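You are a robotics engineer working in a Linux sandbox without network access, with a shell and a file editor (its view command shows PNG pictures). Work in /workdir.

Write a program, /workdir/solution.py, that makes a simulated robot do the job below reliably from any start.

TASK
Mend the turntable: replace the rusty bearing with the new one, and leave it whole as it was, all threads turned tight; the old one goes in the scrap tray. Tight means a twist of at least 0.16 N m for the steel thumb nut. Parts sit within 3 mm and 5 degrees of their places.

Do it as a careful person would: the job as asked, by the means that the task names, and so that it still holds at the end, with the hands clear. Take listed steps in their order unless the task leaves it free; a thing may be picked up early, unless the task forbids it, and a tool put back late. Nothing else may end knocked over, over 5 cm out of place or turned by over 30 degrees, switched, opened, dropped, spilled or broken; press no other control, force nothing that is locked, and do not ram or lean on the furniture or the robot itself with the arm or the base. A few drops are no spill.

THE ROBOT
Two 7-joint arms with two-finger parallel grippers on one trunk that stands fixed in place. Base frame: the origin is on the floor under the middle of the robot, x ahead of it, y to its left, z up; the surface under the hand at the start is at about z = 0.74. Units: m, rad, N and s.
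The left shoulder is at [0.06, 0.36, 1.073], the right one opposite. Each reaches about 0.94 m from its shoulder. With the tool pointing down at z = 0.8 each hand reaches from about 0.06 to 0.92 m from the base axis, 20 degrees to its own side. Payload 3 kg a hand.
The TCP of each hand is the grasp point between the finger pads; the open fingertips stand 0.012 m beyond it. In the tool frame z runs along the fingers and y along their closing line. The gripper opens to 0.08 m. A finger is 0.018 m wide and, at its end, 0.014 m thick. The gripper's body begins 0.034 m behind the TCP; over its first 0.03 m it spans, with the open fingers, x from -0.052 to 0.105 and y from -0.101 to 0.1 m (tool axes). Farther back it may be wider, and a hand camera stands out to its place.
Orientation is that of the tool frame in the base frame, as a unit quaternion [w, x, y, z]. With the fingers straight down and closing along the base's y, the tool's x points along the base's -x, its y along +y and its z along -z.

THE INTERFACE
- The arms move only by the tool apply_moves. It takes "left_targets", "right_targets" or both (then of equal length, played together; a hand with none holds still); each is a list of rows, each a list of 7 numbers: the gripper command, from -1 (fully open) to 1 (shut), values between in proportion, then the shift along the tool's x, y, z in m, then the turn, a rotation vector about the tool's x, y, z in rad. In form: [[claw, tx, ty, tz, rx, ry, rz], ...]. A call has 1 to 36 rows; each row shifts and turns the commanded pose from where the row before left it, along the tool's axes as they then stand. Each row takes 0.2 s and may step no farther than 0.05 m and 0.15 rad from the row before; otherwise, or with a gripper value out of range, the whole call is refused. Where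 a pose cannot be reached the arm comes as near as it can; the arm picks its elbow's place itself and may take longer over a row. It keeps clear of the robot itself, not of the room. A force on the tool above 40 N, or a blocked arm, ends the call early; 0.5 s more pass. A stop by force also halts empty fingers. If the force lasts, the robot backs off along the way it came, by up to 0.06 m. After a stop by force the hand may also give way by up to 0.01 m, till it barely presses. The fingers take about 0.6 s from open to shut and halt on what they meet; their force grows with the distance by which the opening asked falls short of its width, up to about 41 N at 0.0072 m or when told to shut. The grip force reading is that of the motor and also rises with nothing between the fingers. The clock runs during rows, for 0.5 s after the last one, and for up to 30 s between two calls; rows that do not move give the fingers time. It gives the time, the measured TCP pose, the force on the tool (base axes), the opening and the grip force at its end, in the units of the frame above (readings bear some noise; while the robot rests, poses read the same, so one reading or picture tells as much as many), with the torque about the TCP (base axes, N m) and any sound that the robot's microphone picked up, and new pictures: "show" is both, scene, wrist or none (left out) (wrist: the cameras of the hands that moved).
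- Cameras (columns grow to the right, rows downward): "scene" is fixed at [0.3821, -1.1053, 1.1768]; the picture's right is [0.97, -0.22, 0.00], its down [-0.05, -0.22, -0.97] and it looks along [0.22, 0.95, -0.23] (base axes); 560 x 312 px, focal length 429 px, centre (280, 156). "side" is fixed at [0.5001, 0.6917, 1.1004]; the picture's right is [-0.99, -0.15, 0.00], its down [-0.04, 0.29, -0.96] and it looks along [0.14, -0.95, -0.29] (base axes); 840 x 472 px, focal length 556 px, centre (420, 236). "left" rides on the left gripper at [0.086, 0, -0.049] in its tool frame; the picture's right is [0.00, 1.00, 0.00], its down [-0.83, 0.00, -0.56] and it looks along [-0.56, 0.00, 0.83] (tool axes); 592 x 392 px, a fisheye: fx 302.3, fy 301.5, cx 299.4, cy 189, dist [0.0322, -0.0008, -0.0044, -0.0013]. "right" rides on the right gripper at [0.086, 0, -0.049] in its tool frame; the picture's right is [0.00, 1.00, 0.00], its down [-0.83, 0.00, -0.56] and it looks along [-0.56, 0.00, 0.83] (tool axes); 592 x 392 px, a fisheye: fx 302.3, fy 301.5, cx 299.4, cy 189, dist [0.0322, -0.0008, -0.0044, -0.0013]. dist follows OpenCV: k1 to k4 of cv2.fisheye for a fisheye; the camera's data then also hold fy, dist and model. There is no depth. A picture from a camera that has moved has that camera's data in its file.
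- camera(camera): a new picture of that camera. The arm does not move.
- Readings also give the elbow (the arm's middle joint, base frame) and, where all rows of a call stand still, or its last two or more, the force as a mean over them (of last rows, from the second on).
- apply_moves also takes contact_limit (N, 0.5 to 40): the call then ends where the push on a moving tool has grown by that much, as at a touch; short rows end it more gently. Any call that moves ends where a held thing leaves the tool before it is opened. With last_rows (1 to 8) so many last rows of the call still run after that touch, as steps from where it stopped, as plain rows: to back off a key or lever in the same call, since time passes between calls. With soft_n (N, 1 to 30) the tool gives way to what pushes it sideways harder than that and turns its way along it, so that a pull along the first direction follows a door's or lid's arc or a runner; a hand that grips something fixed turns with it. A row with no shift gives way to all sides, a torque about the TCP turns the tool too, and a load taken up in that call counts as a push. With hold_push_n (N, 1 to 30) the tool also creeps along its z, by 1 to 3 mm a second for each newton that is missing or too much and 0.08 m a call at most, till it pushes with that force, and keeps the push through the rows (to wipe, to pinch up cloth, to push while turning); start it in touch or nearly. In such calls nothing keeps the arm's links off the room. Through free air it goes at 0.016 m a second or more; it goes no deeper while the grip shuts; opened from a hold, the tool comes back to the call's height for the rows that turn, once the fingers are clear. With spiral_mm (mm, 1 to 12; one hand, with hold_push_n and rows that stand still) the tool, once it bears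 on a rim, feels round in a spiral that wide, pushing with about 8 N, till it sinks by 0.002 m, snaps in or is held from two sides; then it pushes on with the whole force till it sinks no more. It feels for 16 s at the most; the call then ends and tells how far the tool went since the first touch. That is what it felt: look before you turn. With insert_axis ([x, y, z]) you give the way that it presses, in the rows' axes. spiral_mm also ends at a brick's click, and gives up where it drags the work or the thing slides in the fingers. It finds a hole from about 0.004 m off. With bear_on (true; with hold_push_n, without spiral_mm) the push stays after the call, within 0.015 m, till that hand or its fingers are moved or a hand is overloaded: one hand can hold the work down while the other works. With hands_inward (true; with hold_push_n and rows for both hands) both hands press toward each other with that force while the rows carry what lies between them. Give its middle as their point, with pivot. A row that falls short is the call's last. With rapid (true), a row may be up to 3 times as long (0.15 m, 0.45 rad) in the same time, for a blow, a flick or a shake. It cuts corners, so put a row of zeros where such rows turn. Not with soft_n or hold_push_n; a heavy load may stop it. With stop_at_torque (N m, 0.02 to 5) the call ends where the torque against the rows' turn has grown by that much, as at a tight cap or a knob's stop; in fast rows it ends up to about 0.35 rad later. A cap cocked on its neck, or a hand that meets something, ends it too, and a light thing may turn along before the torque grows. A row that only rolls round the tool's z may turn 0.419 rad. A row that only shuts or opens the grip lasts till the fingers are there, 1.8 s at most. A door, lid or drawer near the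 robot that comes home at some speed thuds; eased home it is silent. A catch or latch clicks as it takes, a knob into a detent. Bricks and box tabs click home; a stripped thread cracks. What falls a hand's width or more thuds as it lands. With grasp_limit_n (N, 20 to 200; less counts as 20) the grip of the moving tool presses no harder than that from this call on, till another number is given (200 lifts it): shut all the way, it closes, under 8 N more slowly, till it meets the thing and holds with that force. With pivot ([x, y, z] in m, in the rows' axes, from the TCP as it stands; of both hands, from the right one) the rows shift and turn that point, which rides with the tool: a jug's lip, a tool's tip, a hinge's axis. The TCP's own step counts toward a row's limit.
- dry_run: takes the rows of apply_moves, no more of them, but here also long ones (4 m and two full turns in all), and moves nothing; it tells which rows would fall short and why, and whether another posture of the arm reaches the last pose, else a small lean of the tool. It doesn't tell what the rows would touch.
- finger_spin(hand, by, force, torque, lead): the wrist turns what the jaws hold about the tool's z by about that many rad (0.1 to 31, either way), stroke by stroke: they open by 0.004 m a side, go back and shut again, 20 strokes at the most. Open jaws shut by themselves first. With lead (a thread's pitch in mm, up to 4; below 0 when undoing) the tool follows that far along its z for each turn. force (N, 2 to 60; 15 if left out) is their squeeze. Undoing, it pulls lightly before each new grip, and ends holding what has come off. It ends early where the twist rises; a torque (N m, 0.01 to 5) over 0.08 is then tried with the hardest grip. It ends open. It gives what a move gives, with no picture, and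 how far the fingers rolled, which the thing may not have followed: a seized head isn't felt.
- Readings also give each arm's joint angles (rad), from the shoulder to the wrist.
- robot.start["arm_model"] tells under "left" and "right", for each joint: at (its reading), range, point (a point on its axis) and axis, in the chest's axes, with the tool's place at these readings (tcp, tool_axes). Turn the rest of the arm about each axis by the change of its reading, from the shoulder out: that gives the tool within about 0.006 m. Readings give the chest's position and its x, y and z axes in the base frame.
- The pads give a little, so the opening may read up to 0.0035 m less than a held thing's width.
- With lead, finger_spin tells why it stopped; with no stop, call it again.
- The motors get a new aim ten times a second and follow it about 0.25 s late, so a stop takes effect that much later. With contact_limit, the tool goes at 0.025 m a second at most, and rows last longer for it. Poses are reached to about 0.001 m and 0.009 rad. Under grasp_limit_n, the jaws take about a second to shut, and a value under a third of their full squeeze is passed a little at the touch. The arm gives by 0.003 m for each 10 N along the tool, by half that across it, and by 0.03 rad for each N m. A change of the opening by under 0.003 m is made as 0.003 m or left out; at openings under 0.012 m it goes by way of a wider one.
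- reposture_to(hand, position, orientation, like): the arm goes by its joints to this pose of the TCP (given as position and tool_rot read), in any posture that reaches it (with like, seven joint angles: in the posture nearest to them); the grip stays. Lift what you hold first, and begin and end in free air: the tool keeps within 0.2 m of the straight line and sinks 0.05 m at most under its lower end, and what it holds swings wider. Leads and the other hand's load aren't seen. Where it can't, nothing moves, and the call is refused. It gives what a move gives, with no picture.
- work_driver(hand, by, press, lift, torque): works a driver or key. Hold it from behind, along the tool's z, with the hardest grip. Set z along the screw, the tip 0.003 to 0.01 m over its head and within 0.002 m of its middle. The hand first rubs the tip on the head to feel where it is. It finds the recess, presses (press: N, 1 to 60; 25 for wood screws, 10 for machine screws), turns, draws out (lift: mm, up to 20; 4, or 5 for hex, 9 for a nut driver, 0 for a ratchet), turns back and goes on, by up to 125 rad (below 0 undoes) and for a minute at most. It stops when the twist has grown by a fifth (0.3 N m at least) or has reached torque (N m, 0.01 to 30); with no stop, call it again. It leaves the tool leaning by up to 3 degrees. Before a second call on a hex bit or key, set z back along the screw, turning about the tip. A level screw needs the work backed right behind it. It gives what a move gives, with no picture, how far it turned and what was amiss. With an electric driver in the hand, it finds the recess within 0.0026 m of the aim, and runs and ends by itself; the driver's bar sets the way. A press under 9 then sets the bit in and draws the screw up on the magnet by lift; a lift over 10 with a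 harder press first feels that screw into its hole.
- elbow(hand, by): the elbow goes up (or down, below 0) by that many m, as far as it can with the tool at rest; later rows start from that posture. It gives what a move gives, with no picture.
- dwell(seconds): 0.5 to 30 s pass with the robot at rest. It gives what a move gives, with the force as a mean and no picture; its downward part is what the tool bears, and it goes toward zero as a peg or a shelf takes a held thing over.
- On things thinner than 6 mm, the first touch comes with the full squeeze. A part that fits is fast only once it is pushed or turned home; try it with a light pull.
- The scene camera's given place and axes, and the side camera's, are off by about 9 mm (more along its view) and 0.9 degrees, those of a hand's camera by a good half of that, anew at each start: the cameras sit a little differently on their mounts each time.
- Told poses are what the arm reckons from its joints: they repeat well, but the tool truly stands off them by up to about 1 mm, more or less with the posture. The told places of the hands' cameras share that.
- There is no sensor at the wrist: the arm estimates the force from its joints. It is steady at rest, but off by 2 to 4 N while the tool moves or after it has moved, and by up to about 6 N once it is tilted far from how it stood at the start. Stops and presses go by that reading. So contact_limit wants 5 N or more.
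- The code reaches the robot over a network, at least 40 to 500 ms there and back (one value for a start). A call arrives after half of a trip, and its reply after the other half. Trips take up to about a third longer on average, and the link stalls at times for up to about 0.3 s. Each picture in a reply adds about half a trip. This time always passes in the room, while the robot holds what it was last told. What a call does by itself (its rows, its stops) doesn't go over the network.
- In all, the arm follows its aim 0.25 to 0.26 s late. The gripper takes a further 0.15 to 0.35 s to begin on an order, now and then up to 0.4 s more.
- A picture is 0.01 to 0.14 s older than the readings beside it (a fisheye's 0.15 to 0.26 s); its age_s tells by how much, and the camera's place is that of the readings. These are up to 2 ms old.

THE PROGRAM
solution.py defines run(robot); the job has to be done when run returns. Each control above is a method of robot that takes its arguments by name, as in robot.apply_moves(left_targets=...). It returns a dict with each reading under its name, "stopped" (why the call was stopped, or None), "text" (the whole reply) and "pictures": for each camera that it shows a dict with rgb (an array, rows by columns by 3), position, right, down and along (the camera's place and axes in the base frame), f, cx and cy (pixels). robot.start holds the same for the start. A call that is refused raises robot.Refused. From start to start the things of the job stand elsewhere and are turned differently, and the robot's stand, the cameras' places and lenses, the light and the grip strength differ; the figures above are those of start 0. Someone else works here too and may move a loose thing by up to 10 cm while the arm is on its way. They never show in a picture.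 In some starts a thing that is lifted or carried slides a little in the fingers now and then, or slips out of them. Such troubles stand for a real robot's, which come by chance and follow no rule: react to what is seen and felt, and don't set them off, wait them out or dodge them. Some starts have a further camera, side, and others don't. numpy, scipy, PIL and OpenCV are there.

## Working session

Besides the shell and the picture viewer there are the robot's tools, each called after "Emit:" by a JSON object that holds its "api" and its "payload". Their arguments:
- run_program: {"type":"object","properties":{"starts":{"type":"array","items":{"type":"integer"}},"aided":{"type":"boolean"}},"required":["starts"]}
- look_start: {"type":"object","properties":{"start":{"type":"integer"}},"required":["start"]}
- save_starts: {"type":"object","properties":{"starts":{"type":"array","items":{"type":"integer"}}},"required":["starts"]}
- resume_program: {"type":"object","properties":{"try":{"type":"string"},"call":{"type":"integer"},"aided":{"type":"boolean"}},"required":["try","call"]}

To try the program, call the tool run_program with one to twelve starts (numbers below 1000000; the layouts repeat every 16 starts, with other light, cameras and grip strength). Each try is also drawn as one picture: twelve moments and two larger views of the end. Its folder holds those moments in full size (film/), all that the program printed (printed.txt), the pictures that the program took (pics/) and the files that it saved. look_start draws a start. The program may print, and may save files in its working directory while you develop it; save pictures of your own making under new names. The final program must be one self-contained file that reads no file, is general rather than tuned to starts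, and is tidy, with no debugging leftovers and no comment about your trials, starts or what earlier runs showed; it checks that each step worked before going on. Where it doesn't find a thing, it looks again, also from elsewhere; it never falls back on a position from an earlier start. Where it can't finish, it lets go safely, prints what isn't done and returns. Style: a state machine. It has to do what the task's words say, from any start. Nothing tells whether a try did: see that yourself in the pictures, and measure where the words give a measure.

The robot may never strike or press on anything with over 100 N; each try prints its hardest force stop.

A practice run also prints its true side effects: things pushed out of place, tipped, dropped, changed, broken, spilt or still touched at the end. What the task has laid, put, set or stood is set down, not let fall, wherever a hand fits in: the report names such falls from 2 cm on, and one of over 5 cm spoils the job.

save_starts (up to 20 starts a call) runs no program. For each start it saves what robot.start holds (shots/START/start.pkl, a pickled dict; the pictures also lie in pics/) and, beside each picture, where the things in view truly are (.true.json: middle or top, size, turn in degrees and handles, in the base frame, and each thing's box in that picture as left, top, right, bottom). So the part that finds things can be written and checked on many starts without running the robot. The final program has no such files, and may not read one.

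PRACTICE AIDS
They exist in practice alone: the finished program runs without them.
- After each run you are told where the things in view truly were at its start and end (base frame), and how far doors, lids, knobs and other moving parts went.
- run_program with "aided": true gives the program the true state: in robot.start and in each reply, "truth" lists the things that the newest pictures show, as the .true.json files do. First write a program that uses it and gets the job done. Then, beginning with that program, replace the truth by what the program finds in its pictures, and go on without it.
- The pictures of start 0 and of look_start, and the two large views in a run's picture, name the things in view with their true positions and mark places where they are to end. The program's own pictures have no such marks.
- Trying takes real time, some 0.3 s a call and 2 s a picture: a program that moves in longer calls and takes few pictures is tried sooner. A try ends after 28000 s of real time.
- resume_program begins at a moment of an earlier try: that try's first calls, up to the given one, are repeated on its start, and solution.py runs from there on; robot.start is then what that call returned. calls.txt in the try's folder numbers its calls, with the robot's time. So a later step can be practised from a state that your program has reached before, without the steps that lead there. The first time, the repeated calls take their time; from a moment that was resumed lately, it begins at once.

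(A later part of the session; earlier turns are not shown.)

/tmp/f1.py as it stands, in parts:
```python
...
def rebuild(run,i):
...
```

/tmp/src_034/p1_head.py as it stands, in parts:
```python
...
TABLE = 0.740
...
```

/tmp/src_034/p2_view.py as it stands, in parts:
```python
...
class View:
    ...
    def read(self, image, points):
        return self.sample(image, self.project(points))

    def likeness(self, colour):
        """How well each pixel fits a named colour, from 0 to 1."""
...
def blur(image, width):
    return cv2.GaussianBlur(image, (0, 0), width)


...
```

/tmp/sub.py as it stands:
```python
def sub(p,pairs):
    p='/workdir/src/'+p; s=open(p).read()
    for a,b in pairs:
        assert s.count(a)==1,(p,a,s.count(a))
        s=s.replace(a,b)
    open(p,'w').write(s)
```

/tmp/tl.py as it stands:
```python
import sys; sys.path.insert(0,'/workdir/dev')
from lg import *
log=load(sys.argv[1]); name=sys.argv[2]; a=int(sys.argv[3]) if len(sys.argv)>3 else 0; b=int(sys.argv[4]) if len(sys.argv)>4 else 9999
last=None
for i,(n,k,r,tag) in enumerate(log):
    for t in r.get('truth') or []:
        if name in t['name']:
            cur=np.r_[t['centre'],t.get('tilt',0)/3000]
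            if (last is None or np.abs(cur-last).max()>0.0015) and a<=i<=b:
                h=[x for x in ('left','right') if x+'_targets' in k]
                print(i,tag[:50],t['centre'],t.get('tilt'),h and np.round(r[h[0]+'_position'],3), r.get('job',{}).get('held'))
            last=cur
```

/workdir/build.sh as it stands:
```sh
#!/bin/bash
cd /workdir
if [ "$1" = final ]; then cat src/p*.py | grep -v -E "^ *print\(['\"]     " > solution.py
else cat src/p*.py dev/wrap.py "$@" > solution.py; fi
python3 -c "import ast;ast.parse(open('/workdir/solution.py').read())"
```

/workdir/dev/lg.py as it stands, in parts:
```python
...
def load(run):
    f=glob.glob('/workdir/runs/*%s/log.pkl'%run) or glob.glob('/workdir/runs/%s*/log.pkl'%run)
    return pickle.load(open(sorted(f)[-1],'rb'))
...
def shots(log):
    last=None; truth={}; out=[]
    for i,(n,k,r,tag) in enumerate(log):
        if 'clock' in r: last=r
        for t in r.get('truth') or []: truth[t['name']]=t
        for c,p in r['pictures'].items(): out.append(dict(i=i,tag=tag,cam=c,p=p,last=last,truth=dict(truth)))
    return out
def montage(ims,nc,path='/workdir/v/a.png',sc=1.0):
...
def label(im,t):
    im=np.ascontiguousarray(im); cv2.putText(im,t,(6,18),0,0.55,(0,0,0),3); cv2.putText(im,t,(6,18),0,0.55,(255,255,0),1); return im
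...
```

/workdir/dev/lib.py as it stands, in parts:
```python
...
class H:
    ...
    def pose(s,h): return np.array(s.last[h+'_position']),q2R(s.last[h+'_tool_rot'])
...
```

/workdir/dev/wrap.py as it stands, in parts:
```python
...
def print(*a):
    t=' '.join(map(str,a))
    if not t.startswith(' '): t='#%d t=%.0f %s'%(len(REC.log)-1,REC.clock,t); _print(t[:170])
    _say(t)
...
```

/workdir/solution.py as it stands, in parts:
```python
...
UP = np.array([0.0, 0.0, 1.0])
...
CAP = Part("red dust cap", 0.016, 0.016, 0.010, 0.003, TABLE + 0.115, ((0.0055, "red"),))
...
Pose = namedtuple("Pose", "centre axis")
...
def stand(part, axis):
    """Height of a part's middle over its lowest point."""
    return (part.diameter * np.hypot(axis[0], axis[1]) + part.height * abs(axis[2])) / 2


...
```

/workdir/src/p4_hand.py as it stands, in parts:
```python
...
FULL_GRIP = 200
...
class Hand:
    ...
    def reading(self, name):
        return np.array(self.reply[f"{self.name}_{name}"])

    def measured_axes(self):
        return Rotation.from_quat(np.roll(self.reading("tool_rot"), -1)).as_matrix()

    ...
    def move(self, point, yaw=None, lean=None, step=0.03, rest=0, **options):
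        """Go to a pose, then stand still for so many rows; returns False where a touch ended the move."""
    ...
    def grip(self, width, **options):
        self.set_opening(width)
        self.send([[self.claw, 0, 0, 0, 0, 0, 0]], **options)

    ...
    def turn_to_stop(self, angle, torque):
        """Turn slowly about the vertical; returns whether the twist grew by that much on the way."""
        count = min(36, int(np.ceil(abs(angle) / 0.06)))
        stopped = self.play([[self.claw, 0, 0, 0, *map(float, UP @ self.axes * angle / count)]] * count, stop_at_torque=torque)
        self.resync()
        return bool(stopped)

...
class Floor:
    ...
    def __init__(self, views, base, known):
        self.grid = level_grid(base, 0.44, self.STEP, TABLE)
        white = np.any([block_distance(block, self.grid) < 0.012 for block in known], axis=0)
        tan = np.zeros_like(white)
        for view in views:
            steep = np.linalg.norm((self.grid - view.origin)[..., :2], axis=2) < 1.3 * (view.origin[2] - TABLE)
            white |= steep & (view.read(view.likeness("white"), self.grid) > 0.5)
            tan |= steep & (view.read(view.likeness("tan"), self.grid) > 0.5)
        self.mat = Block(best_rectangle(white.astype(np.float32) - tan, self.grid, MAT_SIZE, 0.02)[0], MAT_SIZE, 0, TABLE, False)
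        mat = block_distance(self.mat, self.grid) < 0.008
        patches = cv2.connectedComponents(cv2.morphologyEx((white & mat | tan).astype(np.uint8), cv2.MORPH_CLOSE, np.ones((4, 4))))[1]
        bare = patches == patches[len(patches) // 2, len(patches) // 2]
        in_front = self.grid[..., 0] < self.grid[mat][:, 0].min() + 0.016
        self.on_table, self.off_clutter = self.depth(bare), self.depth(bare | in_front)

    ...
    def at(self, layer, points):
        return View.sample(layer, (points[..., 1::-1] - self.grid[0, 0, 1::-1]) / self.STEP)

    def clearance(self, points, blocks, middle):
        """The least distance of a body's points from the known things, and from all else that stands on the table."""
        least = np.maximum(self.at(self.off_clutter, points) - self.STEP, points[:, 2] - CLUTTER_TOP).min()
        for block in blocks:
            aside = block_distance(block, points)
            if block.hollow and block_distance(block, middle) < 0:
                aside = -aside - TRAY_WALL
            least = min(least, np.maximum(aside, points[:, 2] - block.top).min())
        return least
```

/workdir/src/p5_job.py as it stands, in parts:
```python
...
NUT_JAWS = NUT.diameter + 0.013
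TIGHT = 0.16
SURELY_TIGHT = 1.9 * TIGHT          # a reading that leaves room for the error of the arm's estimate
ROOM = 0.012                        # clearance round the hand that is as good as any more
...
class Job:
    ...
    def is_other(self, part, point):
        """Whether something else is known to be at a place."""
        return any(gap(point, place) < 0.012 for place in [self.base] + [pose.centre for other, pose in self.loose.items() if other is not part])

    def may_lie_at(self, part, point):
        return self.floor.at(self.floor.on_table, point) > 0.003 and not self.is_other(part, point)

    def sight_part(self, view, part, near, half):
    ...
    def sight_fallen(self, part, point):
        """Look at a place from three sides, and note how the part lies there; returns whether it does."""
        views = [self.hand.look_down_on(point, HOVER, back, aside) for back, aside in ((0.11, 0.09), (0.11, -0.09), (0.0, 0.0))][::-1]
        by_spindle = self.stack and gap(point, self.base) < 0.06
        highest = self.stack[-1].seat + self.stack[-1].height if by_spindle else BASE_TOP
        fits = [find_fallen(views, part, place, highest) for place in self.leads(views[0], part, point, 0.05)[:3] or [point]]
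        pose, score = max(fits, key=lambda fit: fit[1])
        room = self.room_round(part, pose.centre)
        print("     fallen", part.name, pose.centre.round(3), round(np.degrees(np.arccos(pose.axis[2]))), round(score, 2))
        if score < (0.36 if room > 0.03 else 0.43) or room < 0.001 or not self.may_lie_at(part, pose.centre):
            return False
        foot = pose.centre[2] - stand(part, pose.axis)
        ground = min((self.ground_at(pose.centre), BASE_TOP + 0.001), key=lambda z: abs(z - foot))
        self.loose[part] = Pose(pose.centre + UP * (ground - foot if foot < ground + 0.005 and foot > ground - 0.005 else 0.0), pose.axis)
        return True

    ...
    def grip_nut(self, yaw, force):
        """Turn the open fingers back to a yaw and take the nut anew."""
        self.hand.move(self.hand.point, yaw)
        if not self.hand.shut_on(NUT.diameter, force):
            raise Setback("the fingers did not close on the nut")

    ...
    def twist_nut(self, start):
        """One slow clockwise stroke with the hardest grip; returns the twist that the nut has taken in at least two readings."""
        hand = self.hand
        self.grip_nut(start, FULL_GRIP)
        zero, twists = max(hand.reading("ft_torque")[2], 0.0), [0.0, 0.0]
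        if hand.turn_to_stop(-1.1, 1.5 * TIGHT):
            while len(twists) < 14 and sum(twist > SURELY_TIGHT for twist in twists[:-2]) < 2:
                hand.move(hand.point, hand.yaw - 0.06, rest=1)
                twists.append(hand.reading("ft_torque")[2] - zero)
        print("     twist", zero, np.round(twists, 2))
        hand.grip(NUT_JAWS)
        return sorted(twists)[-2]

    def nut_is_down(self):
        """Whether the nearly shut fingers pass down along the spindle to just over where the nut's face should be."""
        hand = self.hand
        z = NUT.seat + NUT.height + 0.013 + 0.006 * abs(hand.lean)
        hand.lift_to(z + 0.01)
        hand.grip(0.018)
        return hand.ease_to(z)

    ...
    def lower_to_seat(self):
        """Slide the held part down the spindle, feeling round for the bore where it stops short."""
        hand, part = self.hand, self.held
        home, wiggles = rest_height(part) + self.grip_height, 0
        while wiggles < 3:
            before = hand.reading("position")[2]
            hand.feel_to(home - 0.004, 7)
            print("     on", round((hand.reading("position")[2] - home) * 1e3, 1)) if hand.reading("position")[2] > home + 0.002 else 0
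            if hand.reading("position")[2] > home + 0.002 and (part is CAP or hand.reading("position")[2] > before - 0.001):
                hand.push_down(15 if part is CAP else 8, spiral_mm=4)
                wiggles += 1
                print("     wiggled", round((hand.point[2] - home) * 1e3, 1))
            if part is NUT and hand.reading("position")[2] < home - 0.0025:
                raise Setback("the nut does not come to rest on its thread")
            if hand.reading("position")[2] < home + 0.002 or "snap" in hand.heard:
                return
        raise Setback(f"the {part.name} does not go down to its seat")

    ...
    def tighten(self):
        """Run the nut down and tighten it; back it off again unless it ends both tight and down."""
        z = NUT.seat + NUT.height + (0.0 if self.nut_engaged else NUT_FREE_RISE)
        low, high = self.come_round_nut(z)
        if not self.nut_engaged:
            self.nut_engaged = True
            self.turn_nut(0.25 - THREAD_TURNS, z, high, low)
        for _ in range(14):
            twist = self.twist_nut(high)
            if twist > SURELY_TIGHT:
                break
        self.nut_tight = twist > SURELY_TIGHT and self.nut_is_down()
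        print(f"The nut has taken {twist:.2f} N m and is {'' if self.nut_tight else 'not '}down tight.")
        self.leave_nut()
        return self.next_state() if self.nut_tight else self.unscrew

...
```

```bash
cd /workdir && cat > /tmp/h3.py <<'E'
import sys; sys.path.insert(0,'/workdir/dev')
from lg import *
np.set_printoptions(precision=2,suppress=True,linewidth=200)
R=[]
for f in sorted(glob.glob('/workdir/runs/03[0345]*/log.pkl')):
    log=pickle.load(open(f,'rb')); cur=None; free=None; k0=0
    for i,(n,k,r,tag) in enumerate(log):
        if 'twist_nut' not in tag: continue
        h='left' if 'left_targets' in k else 'right'; T=r[h+'_ft_torque'][2]; w=tag.split('/')[2]
        if w=='grip_nut':
            if 'shut_on' in tag: cur=dict(open0=o,before=T,m=[])
            else: o=T
        elif w=='turn_to_stop': cur['stop']=T; cur['stopped']=bool(r['stopped'])
        elif w=='move': cur['m'].append(T)
        elif w=='grip':
            if not cur['m']: free=cur['stop']; continue
            m=np.sort(cur['m'])[::-1]; k0+=1
            if k0<3: R.append((f.split('/')[-2][4:],free if free is not None else np.nan,cur['open0'],cur['before'],T,m[0],m[1],m[-1],len(m)))
for r in R[:14]: print(r[0],np.array(r[1:]))
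A=np.array([r[1:] for r in R],float)
print(len(A),'free open0 before after max second min n')
for q in (0,10,50,90,100): print(q,np.nanpercentile(A,q,axis=0))
for name,z in (('now',np.maximum(A[:,2],0)),('max(before,after)',np.maximum(A[:,2],A[:,3])),('max(open0,after)',np.maximum(A[:,1],A[:,3])),('after',A[:,3])):
    print(name,np.percentile(A[:,5]-z,[0,5,10,25,50,90]))
print('after-free',np.nanpercentile(A[:,3]-A[:,0],[0,10,50,90,100]))
E
python3 /tmp/h3.py
```

```text
start124 [ 0.03 -0.01  0.04 -0.04  0.54  0.41  0.02 11.  ]
start128 [ nan 0.02 0.1  0.06 0.61 0.48 0.26 6.  ]
start129 [-0.12 -0.04  0.03 -0.32  0.53  0.37  0.02  4.  ]
start130 [-0.07 -0.08 -0.06 -0.09  0.49  0.4   0.23  6.  ]
start131 [  nan  0.08  0.   -0.04  0.3   0.29 -0.03 12.  ]
start131 [  nan -0.02 -0.03  0.    0.59  0.48  0.09  6.  ]
start132 [ nan 0.03 0.   0.   0.44 0.42 0.24 6.  ]
start133 [-0.08 -0.04 -0.05  0.    0.49  0.47  0.16  9.  ]
start134 [  nan -0.19 -0.2  -0.06  0.04  0.02 -0.25 12.  ]
start134 [  nan -0.14 -0.13 -0.12  0.34  0.27 -0.08 12.  ]
start135 [-0.17 -0.14 -0.11 -0.08  0.41  0.35 -0.02  9.  ]
start140 [0.28 0.17 0.18 0.11 0.81 0.58 0.43 6.  ]
start141 [ nan 0.05 0.1  0.07 0.74 0.59 0.22 9.  ]
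start142 [-0.23 -0.22 -0.22 -0.04  0.46  0.39  0.04 10.  ]
33 free open0 before after max second min n
0 [-0.35 -0.3  -0.3  -0.35 -0.06 -0.09 -0.3   4.  ]
10 [-0.24 -0.21 -0.22 -0.23  0.23  0.19 -0.21  5.  ]
50 [ 0.03 -0.05 -0.06 -0.04  0.46  0.41  0.03 11.  ]
90 [ 0.17  0.07  0.1   0.1   0.61  0.52  0.24 12.  ]
100 [ 0.28  0.31  0.31  0.19  0.81  0.63  0.43 12.  ]
now [-0.09  0.11  0.19  0.3   0.37  0.48]
max(before,after) [0.08 0.11 0.28 0.33 0.4  0.51]
max(open0,after) [0.08 0.11 0.23 0.34 0.43 0.51]
after [0.08 0.11 0.31 0.42 0.45 0.56]
after-free [-0.29 -0.2  -0.01  0.12  0.19]
```

```bash
cd /workdir && python3 - <<'E'
exec(open('/tmp/sub.py').read())
sub('p5_job.py',[
('''        """One slow clockwise stroke with the hardest grip; returns the twist that the nut has taken in at least two readings."""
        hand = self.hand
        self.grip_nut(start, FULL_GRIP)
        zero, twists = max(hand.reading("ft_torque")[2], 0.0), [0.0, 0.0]
        if hand.turn_to_stop(-1.1, 1.5 * TIGHT):
            while len(twists) < 14 and sum(twist > SURELY_TIGHT for twist in twists[:-2]) < 2:
                hand.move(hand.point, hand.yaw - 0.06, rest=1)
                twists.append(hand.reading("ft_torque")[2] - zero)
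        print("     twist", zero, np.round(twists, 2))
        hand.grip(NUT_JAWS)
        return sorted(twists)[-2]
''','''        """One slow clockwise stroke with the hardest grip; returns by how much two readings at least exceed the idle ones before and after."""
        hand = self.hand
        self.grip_nut(start, FULL_GRIP)
        twists = [hand.twist()] * 2
        if hand.turn_to_stop(-1.1, 1.5 * TIGHT):
            while len(twists) < 14 and sum(twist > twists[0] + SURELY_TIGHT for twist in twists[:-2]) < 2:
                hand.move(hand.point, hand.yaw - 0.06, rest=1)
                twists.append(hand.twist())
        hand.grip(NUT_JAWS)
        print("     twist", np.round(twists[1:], 2), hand.twist())
        return sorted(twists)[-2] - max(twists[0], hand.twist())
'''),
('''        for _ in range(14):
            twist = self.twist_nut(high)
            if twist > SURELY_TIGHT:
                break
        self.nut_tight = twist > SURELY_TIGHT and self.nut_is_down()
''','''        twists = [self.twist_nut(high)]
        while twists[-1] < SURELY_TIGHT and len(twists) < 14:
            twists.append(self.twist_nut(high))
        twist = twists[-1] if twists[-1] >= SURELY_TIGHT else np.median(twists[-7:])
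        self.nut_tight = twist > 1.25 * TIGHT and self.nut_is_down()
'''),
("SURELY_TIGHT = 1.9 * TIGHT          # a reading that leaves room for the error of the arm's estimate","SURELY_TIGHT = 1.9 * TIGHT          # leaves room for the error of a single stroke's readings"),
])
sub('p4_hand.py',[
('''    def measured_axes(self):''','''    def twist(self):
        """The torque on the tool about the vertical."""
        return self.reading("ft_torque")[2]

    def measured_axes(self):''')])
E
cat > /tmp/h4.py <<'E'
import sys; sys.argv=sys.argv[:1]
exec(open('/tmp/f1.py').read())
ims=[]
for run,i,tr in (('035_start174',183,(0.815,-0.34)),('035_start167',240,(0.665,-0.19))):
    job,log=rebuild(run,i); F=job.floor
    im=np.dstack([F.on_table>0]*3).astype(np.uint8)*150
    im[np.linalg.norm(F.grid[...,:2]-tr,axis=2)<0.018,0]=255
    ims.append(cv2.resize(im[::-1,::-1],(392,392),interpolation=cv2.INTER_NEAREST))
    S=[s for s in shots(log) if s['tag']=='survey/look_down_on']; v=sv(S[3],log[i][2]['job']['mount'][S[3]['cam']])
    ims.append(pic(S[3]['p'])['rgb']); ims.append((np.dstack([v.likeness('tan'),v.likeness('brass'),v.likeness('white')])*255).astype(np.uint8))
    print(F.at(F.on_table,np.r_[tr,0.74]))
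montage(ims,3,sc=0.85)
E
python3 /tmp/h4.py; grep -h "fallen brass" runs/035_start167/notes.txt | head -8
python3 - <<'E'
import sys,glob,pickle,numpy as np
G=[]
for f in sorted(glob.glob('/workdir/runs/0[23]*/log.pkl')):
    log=pickle.load(open(f,'rb')); g=[r[h+'_grasp_force'] for n,k,r,t in log if 'twist_nut/grip_nut/shut_on' in t for h in ('left','right') if h+'_targets' in k]
    if g: G.append(np.median(g))
print(np.percentile(G,[0,5,50,95,100]))
E
```

```text
0.051925007
0.042250786
     fallen brass sleeve [0.732 0.393 0.758] 89 0.19
     fallen brass sleeve [ 0.735 -0.19   0.759] 41 0.6
     fallen brass sleeve [ 0.666 -0.189  0.792] 41 0.52
     fallen brass sleeve [ 0.669 -0.189  0.786] 89 0.45
     fallen brass sleeve [ 0.669 -0.19   0.787] 82 0.49
     fallen brass sleeve [ 0.67  -0.191  0.787] 90 0.47
     fallen brass sleeve [ 0.668 -0.194  0.785] 87 0.44
     fallen brass sleeve [ 0.671 -0.19   0.786] 88 0.44
[34.2   34.545 39.9   44.13  44.9  ]
```

View /workdir/v/a.png

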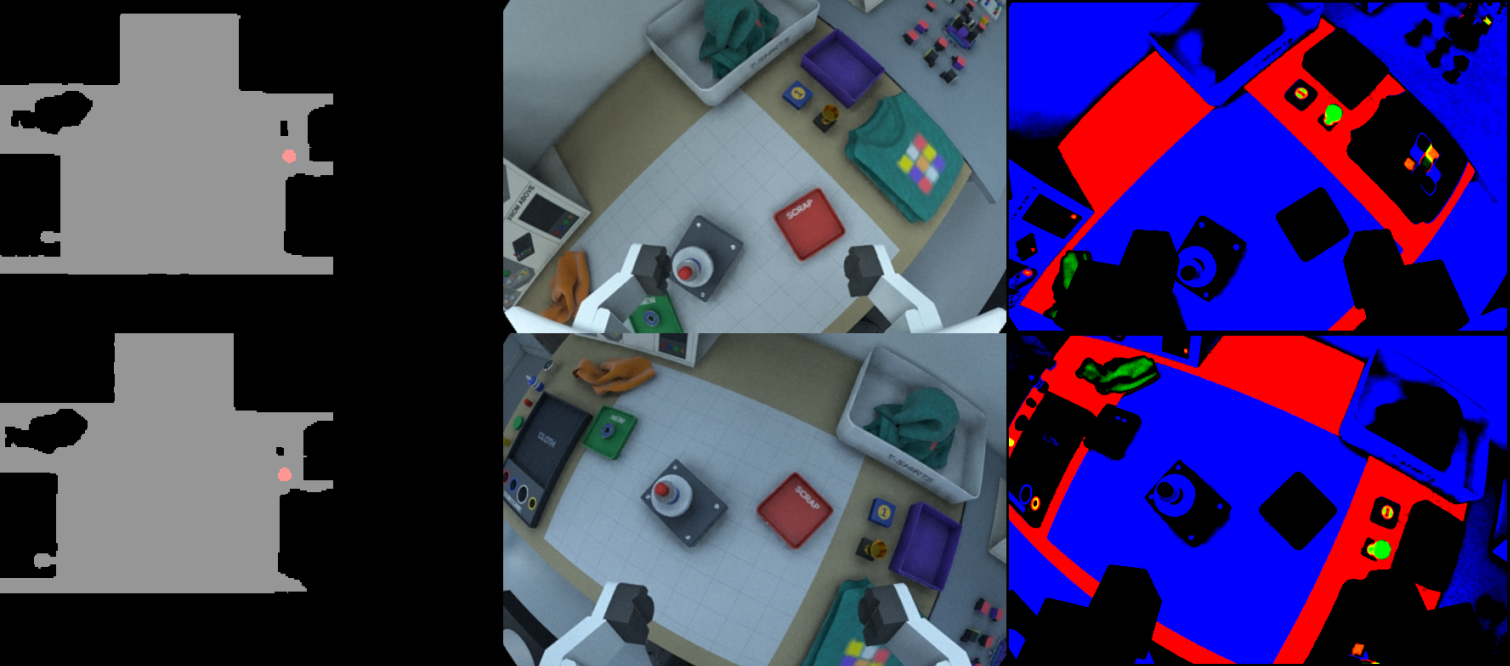

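```bash
cd /workdir && python3 - <<'E'
exec(open('/tmp/sub.py').read())
sub('p4_hand.py',[
('''        tan = np.zeros_like(white)
        for view in views:
            steep = np.linalg.norm((self.grid - view.origin)[..., :2], axis=2) < 1.3 * (view.origin[2] - TABLE)
            white |= steep & (view.read(view.likeness("white"), self.grid) > 0.5)
            tan |= steep & (view.read(view.likeness("tan"), self.grid) > 0.5)
''','''        votes = 0
        for view in views:
            steep = np.linalg.norm((self.grid - view.origin)[..., :2], axis=2) < 1.3 * (view.origin[2] - TABLE)
            white |= steep & (view.read(view.likeness("white"), self.grid) > 0.5)
            votes += steep * view.read(view.likeness("tan") * (1 - view.likeness("brass")) - 0.4 * view.visible, self.grid)
        tan = votes > 0
''')])
E
cat > /tmp/h5.py <<'E'
import sys; sys.argv=sys.argv[:1]
exec(open('/tmp/f1.py').read())
ims=[]
for f in sorted(glob.glob('/workdir/runs/03[45]*/log.pkl')):
    run=f.split('/')[-2]; job,log=rebuild(run,32); F=job.floor; T={}
    for n,k,r,tag in log[:32]:
        for t in r.get('truth') or []: T[t['name']]=t
    im=np.dstack([F.on_table>0,F.off_clutter>0,F.on_table>0]).astype(np.uint8)*130; o=[]
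    for n in ('trophy','medal'):
        if n in T:
            im[np.linalg.norm(F.grid[...,:2]-T[n]['centre'][:2],axis=2)<0.008,0]=255; o.append(round(float(F.at(F.on_table,np.array(T[n]['centre']))),3))
    print(run[-3:],o,end='; ')
    ims.append(label(np.ascontiguousarray(im[::-1,::-1]),run[-3:]))
montage(ims,8,sc=1.0)
E
python3 /tmp/h5.py
```

```text
140 [0.007, 0.0]; 141 [0.0, 0.0]; 142 [0.001, 0.0]; 143 [0.009, 0.0]; 144 [0.0, 0.0]; 145 [0.0]; 146 [0.0, 0.0]; 147 [0.0, 0.0]; 148 [0.043, 0.0]; 149 [0.0, 0.0]; 157 [0.0, 0.0]; 158 [0.0, 0.0]; 164 [0.0, 0.0]; 166 [0.0, 0.0]; 167 [0.005, 0.0]; 168 [0.007, 0.0]; 169 [0.0, 0.0]; 170 [0.0, 0.0]; 171 [0.0, 0.0]; 172 [0.009, 0.0]; 173 [0.0, 0.0]; 174 [0.0, 0.0]; 
```

View /workdir/v/a.png

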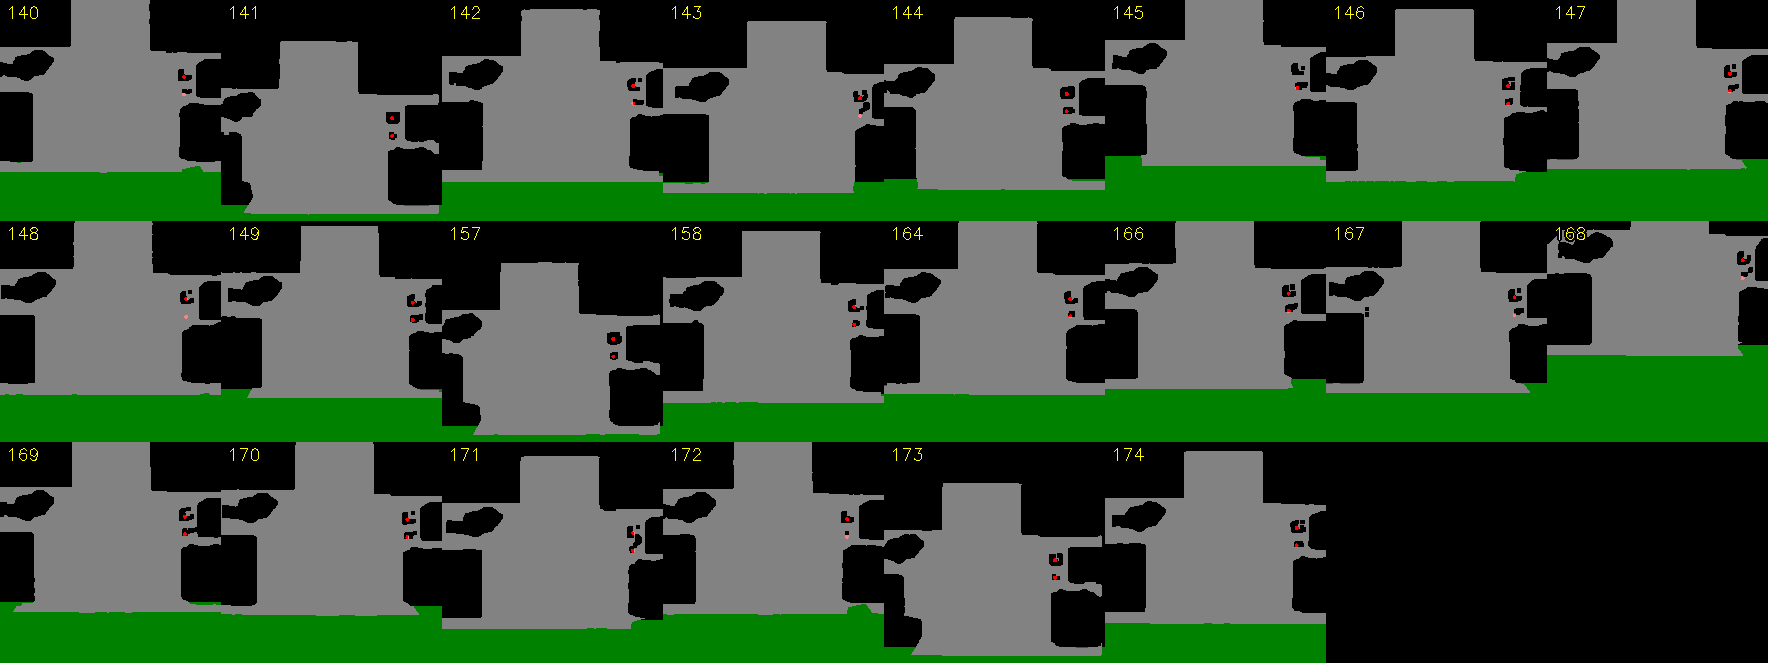

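```bash
cd /workdir && python3 - <<'E'
exec(open('/tmp/sub.py').read())
sub('p4_hand.py',[("        tan = votes > 0\n","        tan = blur(votes, 1.5) > 0\n"),(" - 0.4 * view.visible"," - 0.5 * view.visible")])
E
python3 /tmp/h5.py
```

```text
140 [0.0, 0.0]; 141 [0.0, 0.0]; 142 [0.0, 0.0]; 143 [0.0, 0.0]; 144 [0.0, 0.0]; 145 [0.0]; 146 [0.0, 0.0]; 147 [0.0, 0.0]; 148 [0.001, 0.0]; 149 [0.0, 0.0]; 157 [0.0, 0.0]; 158 [0.0, 0.0]; 164 [0.0, 0.0]; 166 [0.0, 0.0]; 167 [0.0, 0.0]; 168 [0.0, 0.0]; 169 [0.0, 0.0]; 170 [0.0, 0.0]; 171 [0.0, 0.0]; 172 [0.0, 0.0]; 173 [0.0, 0.0]; 174 [0.0, 0.0]; 
```

View /workdir/v/a.png

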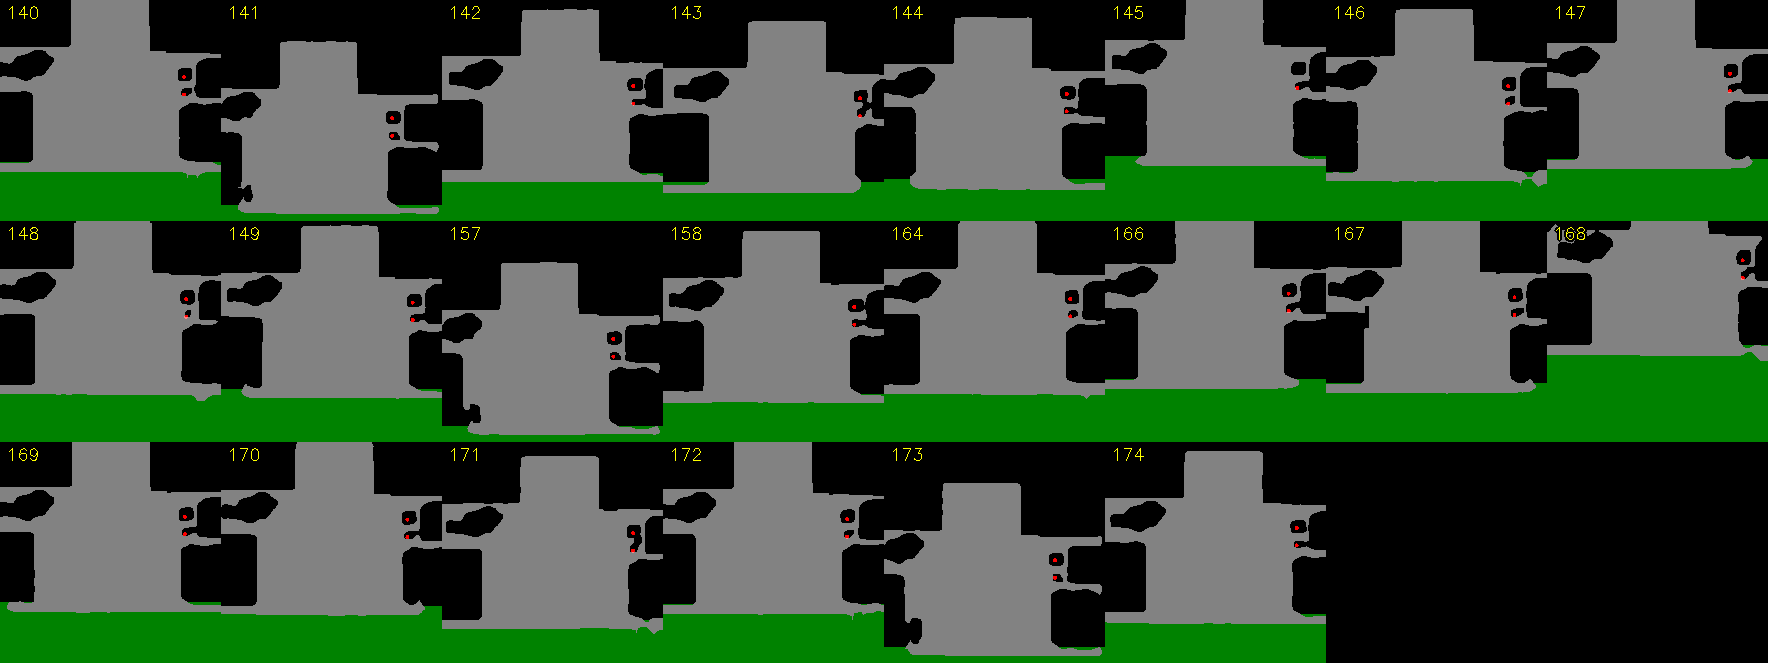

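```bash
cd /workdir && python3 - <<'E'
exec(open('/tmp/sub.py').read())
sub('p5_job.py',[
("""        return self.floor.at(self.floor.on_table, point) > 0.003 and not self.is_other(part, point)
""","""        return self.floor.is_bare(point) and not self.is_other(part, point)
"""),
("or room < 0.001 or not self.may_lie_at(part, pose.centre):","or room < 0.001 or not self.floor.is_bare(pose.centre):"),
])
sub('p4_hand.py',[
("""    def clearance(self, points, blocks, middle):""","""    def is_bare(self, point):
        return self.at(self.on_table, point) > 0.006

    def clearance(self, points, blocks, middle):""")])
E
grep -v "twist" runs/035_start169/notes.txt | cut -c1-130 | head -28; python3 /tmp/tl.py 035_start169 "new bearing" 170 262 | cut -c1-150
```

```text
       #33 t=58 take_off/ease_to/feel_to/lift_to/move/play/play ['heard: pop']
     room new bearing right 4.2
     held new bearing [-0.4 -0.   3.5] 0.71
     on 68.8
     on 3.4
     on 3.4
     wiggled 3.5
     on 3.5
     wiggled 3.4
     on 3.4
     wiggled 3.6
#192 t=351 Setback in 'fit': the new bearing does not go down to its seat
     down new bearing 3.6
#200 t=369 Looking for the new bearing.
     fallen new bearing [ 0.381 -0.084  0.747] 16 0.71
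        truly [0.383, -0.083, 0.746] 0
     grasp right [0. 0. 9.] [-0.186  0.     0.032  0.012  0.     0.019  0.276] 12.0
#219 t=410 Looking for the new bearing.
     fallen new bearing [ 0.381 -0.084  0.747] 16 0.73
        truly [0.383, -0.084, 0.746] 0
     grasp right [0. 0. 9.] [-0.019  0.     0.032  0.012  0.249  0.017  0.141] 12.0
#239 t=452 Looking for the new bearing.
     fallen new bearing [ 0.385 -0.084  0.748] 6 0.72
        truly [0.386, -0.084, 0.746] 0
     held new bearing [0.2 0.8 3.7] 0.71
     held black index disc [-0.   0.2 -0.6] 0.56
#290 t=525 Setback in 'fetch': induced drop of brass sleeve at [ 0.402 -0.015  0.865]
#292 t=528 Looking for the brass sleeve.
181 fetch/lift_to/move/play/play [0.522, 0.149, 0.875] 0 [0.52  0.15  0.891] new bearing
182 fit/hover/travel/move/play/play [0.544, -0.044, 0.876] 0 [ 0.543 -0.043  0.892] new bearing
184 fit/move/play/play [0.543, -0.044, 0.873] 0 [ 0.542 -0.043  0.888] new bearing
185 fit/lower_to_seat/feel_to/lift_to/move/play/play [0.544, -0.043, 0.843] 0 [ 0.543 -0.043  0.859] new bearing
186 fit/lower_to_seat/feel_to/lift_to/move/play/play [0.544, -0.043, 0.778] 0 [ 0.542 -0.043  0.794] new bearing
188 fit/lower_to_seat/push_down/play/play [0.542, -0.044, 0.778] 0 [ 0.541 -0.043  0.794] new bearing
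193 regroup/back_off/ease_to/feel_to/lift_to/move/play [0.543, -0.045, 0.876] 0 [ 0.542 -0.044  0.891] new bearing
194 park/set_down/travel/move/play/play [0.384, -0.085, 0.876] 1 [ 0.383 -0.084  0.892] new bearing
195 park/set_down/move/play/play [0.383, -0.084, 0.762] 1 [ 0.382 -0.083  0.778] new bearing
196 park/set_down/lift_to/move/play/play [0.383, -0.083, 0.746] 0 [ 0.382 -0.083  0.762] new bearing
214 rescue/lift_to/move/play/play [0.383, -0.083, 0.899] 0 [ 0.382 -0.084  0.912] new bearing
216 park/set_down/move/play/play [0.383, -0.084, 0.765] 1 [ 0.382 -0.083  0.779] new bearing
217 park/set_down/lift_to/move/play/play [0.383, -0.084, 0.746] 0 [ 0.382 -0.084  0.76 ] new bearing
233 rescue/lift_to/move/play/play [0.383, -0.083, 0.9] 0 [ 0.381 -0.084  0.913] new bearing
234 park/set_down/travel/move/play/play [0.387, -0.085, 0.9] 14 [ 0.382 -0.083  0.912] new bearing
235 park/set_down/move/play/play [0.386, -0.086, 0.765] 14 [ 0.381 -0.084  0.777] new bearing
236 park/set_down/lift_to/move/play/play [0.386, -0.085, 0.749] 9 [ 0.382 -0.084  0.761] new bearing
237 park/set_down/lift_to/move/play/play [0.386, -0.084, 0.746] 1 [ 0.382 -0.083  0.758] new bearing
256 fetch/lift_to/move/play/play [0.387, -0.086, 0.878] 0 [ 0.385 -0.085  0.893] new bearing
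257 fit/hover/travel/move/play/play [0.544, -0.044, 0.877] 0 [ 0.542 -0.043  0.892] new bearing
259 fit/move/play/play [0.544, -0.044, 0.873] 0 [ 0.542 -0.043  0.888] new bearing
260 fit/lower_to_seat/feel_to/lift_to/move/play/play [0.544, -0.044, 0.778] 0 [ 0.542 -0.043  0.793] new bearing
```

```bash
cd /workdir && python3 - <<'E'
exec(open('/tmp/sub.py').read())
sub('p5_job.py',[
("""        foot = pose.centre[2] - stand(part, pose.axis)
        ground = min(""","""        if pose.axis[2] > 0.9 and room > part.diameter / 2 + 0.004:
            pose = Pose(pose.centre, UP)            # nothing is near enough to prop it up
        foot = pose.centre[2] - stand(part, pose.axis)
        ground = min("""),
("""            if hand.reading("position")[2] < home + 0.002 or "snap" in hand.heard:
""","""            slide = 0.003 if wiggles and part is not CAP else 0.0      # the part may hang lower in the fingers than it was taken
            if hand.reading("position")[2] < home + 0.002 + slide or "snap" in hand.heard:
"""),
("foot < ground + 0.005 and foot > ground - 0.005","abs(foot - ground) < 0.005"),
])
E
./build.sh final && python3 -m pyflakes solution.py 2>/dev/null; python3 - <<'E'
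import ast
src=open('/workdir/solution.py').read()
print(len(src.splitlines()),max(map(len,src.splitlines())),sum(len(l)>140 for l in src.splitlines()))
E
sed -e "s/^SEED=3.*/SEED=31; MAXDROPS=2; MAXCALLS=800; CHANCE={'steel thumb nut':0.1,'red dust cap':0.1,'brass sleeve':0.1,'else':0.05}/" dev/e12.py > dev/e14.py && ./build.sh dev/e14.py
```

```text
1489 155 13
```

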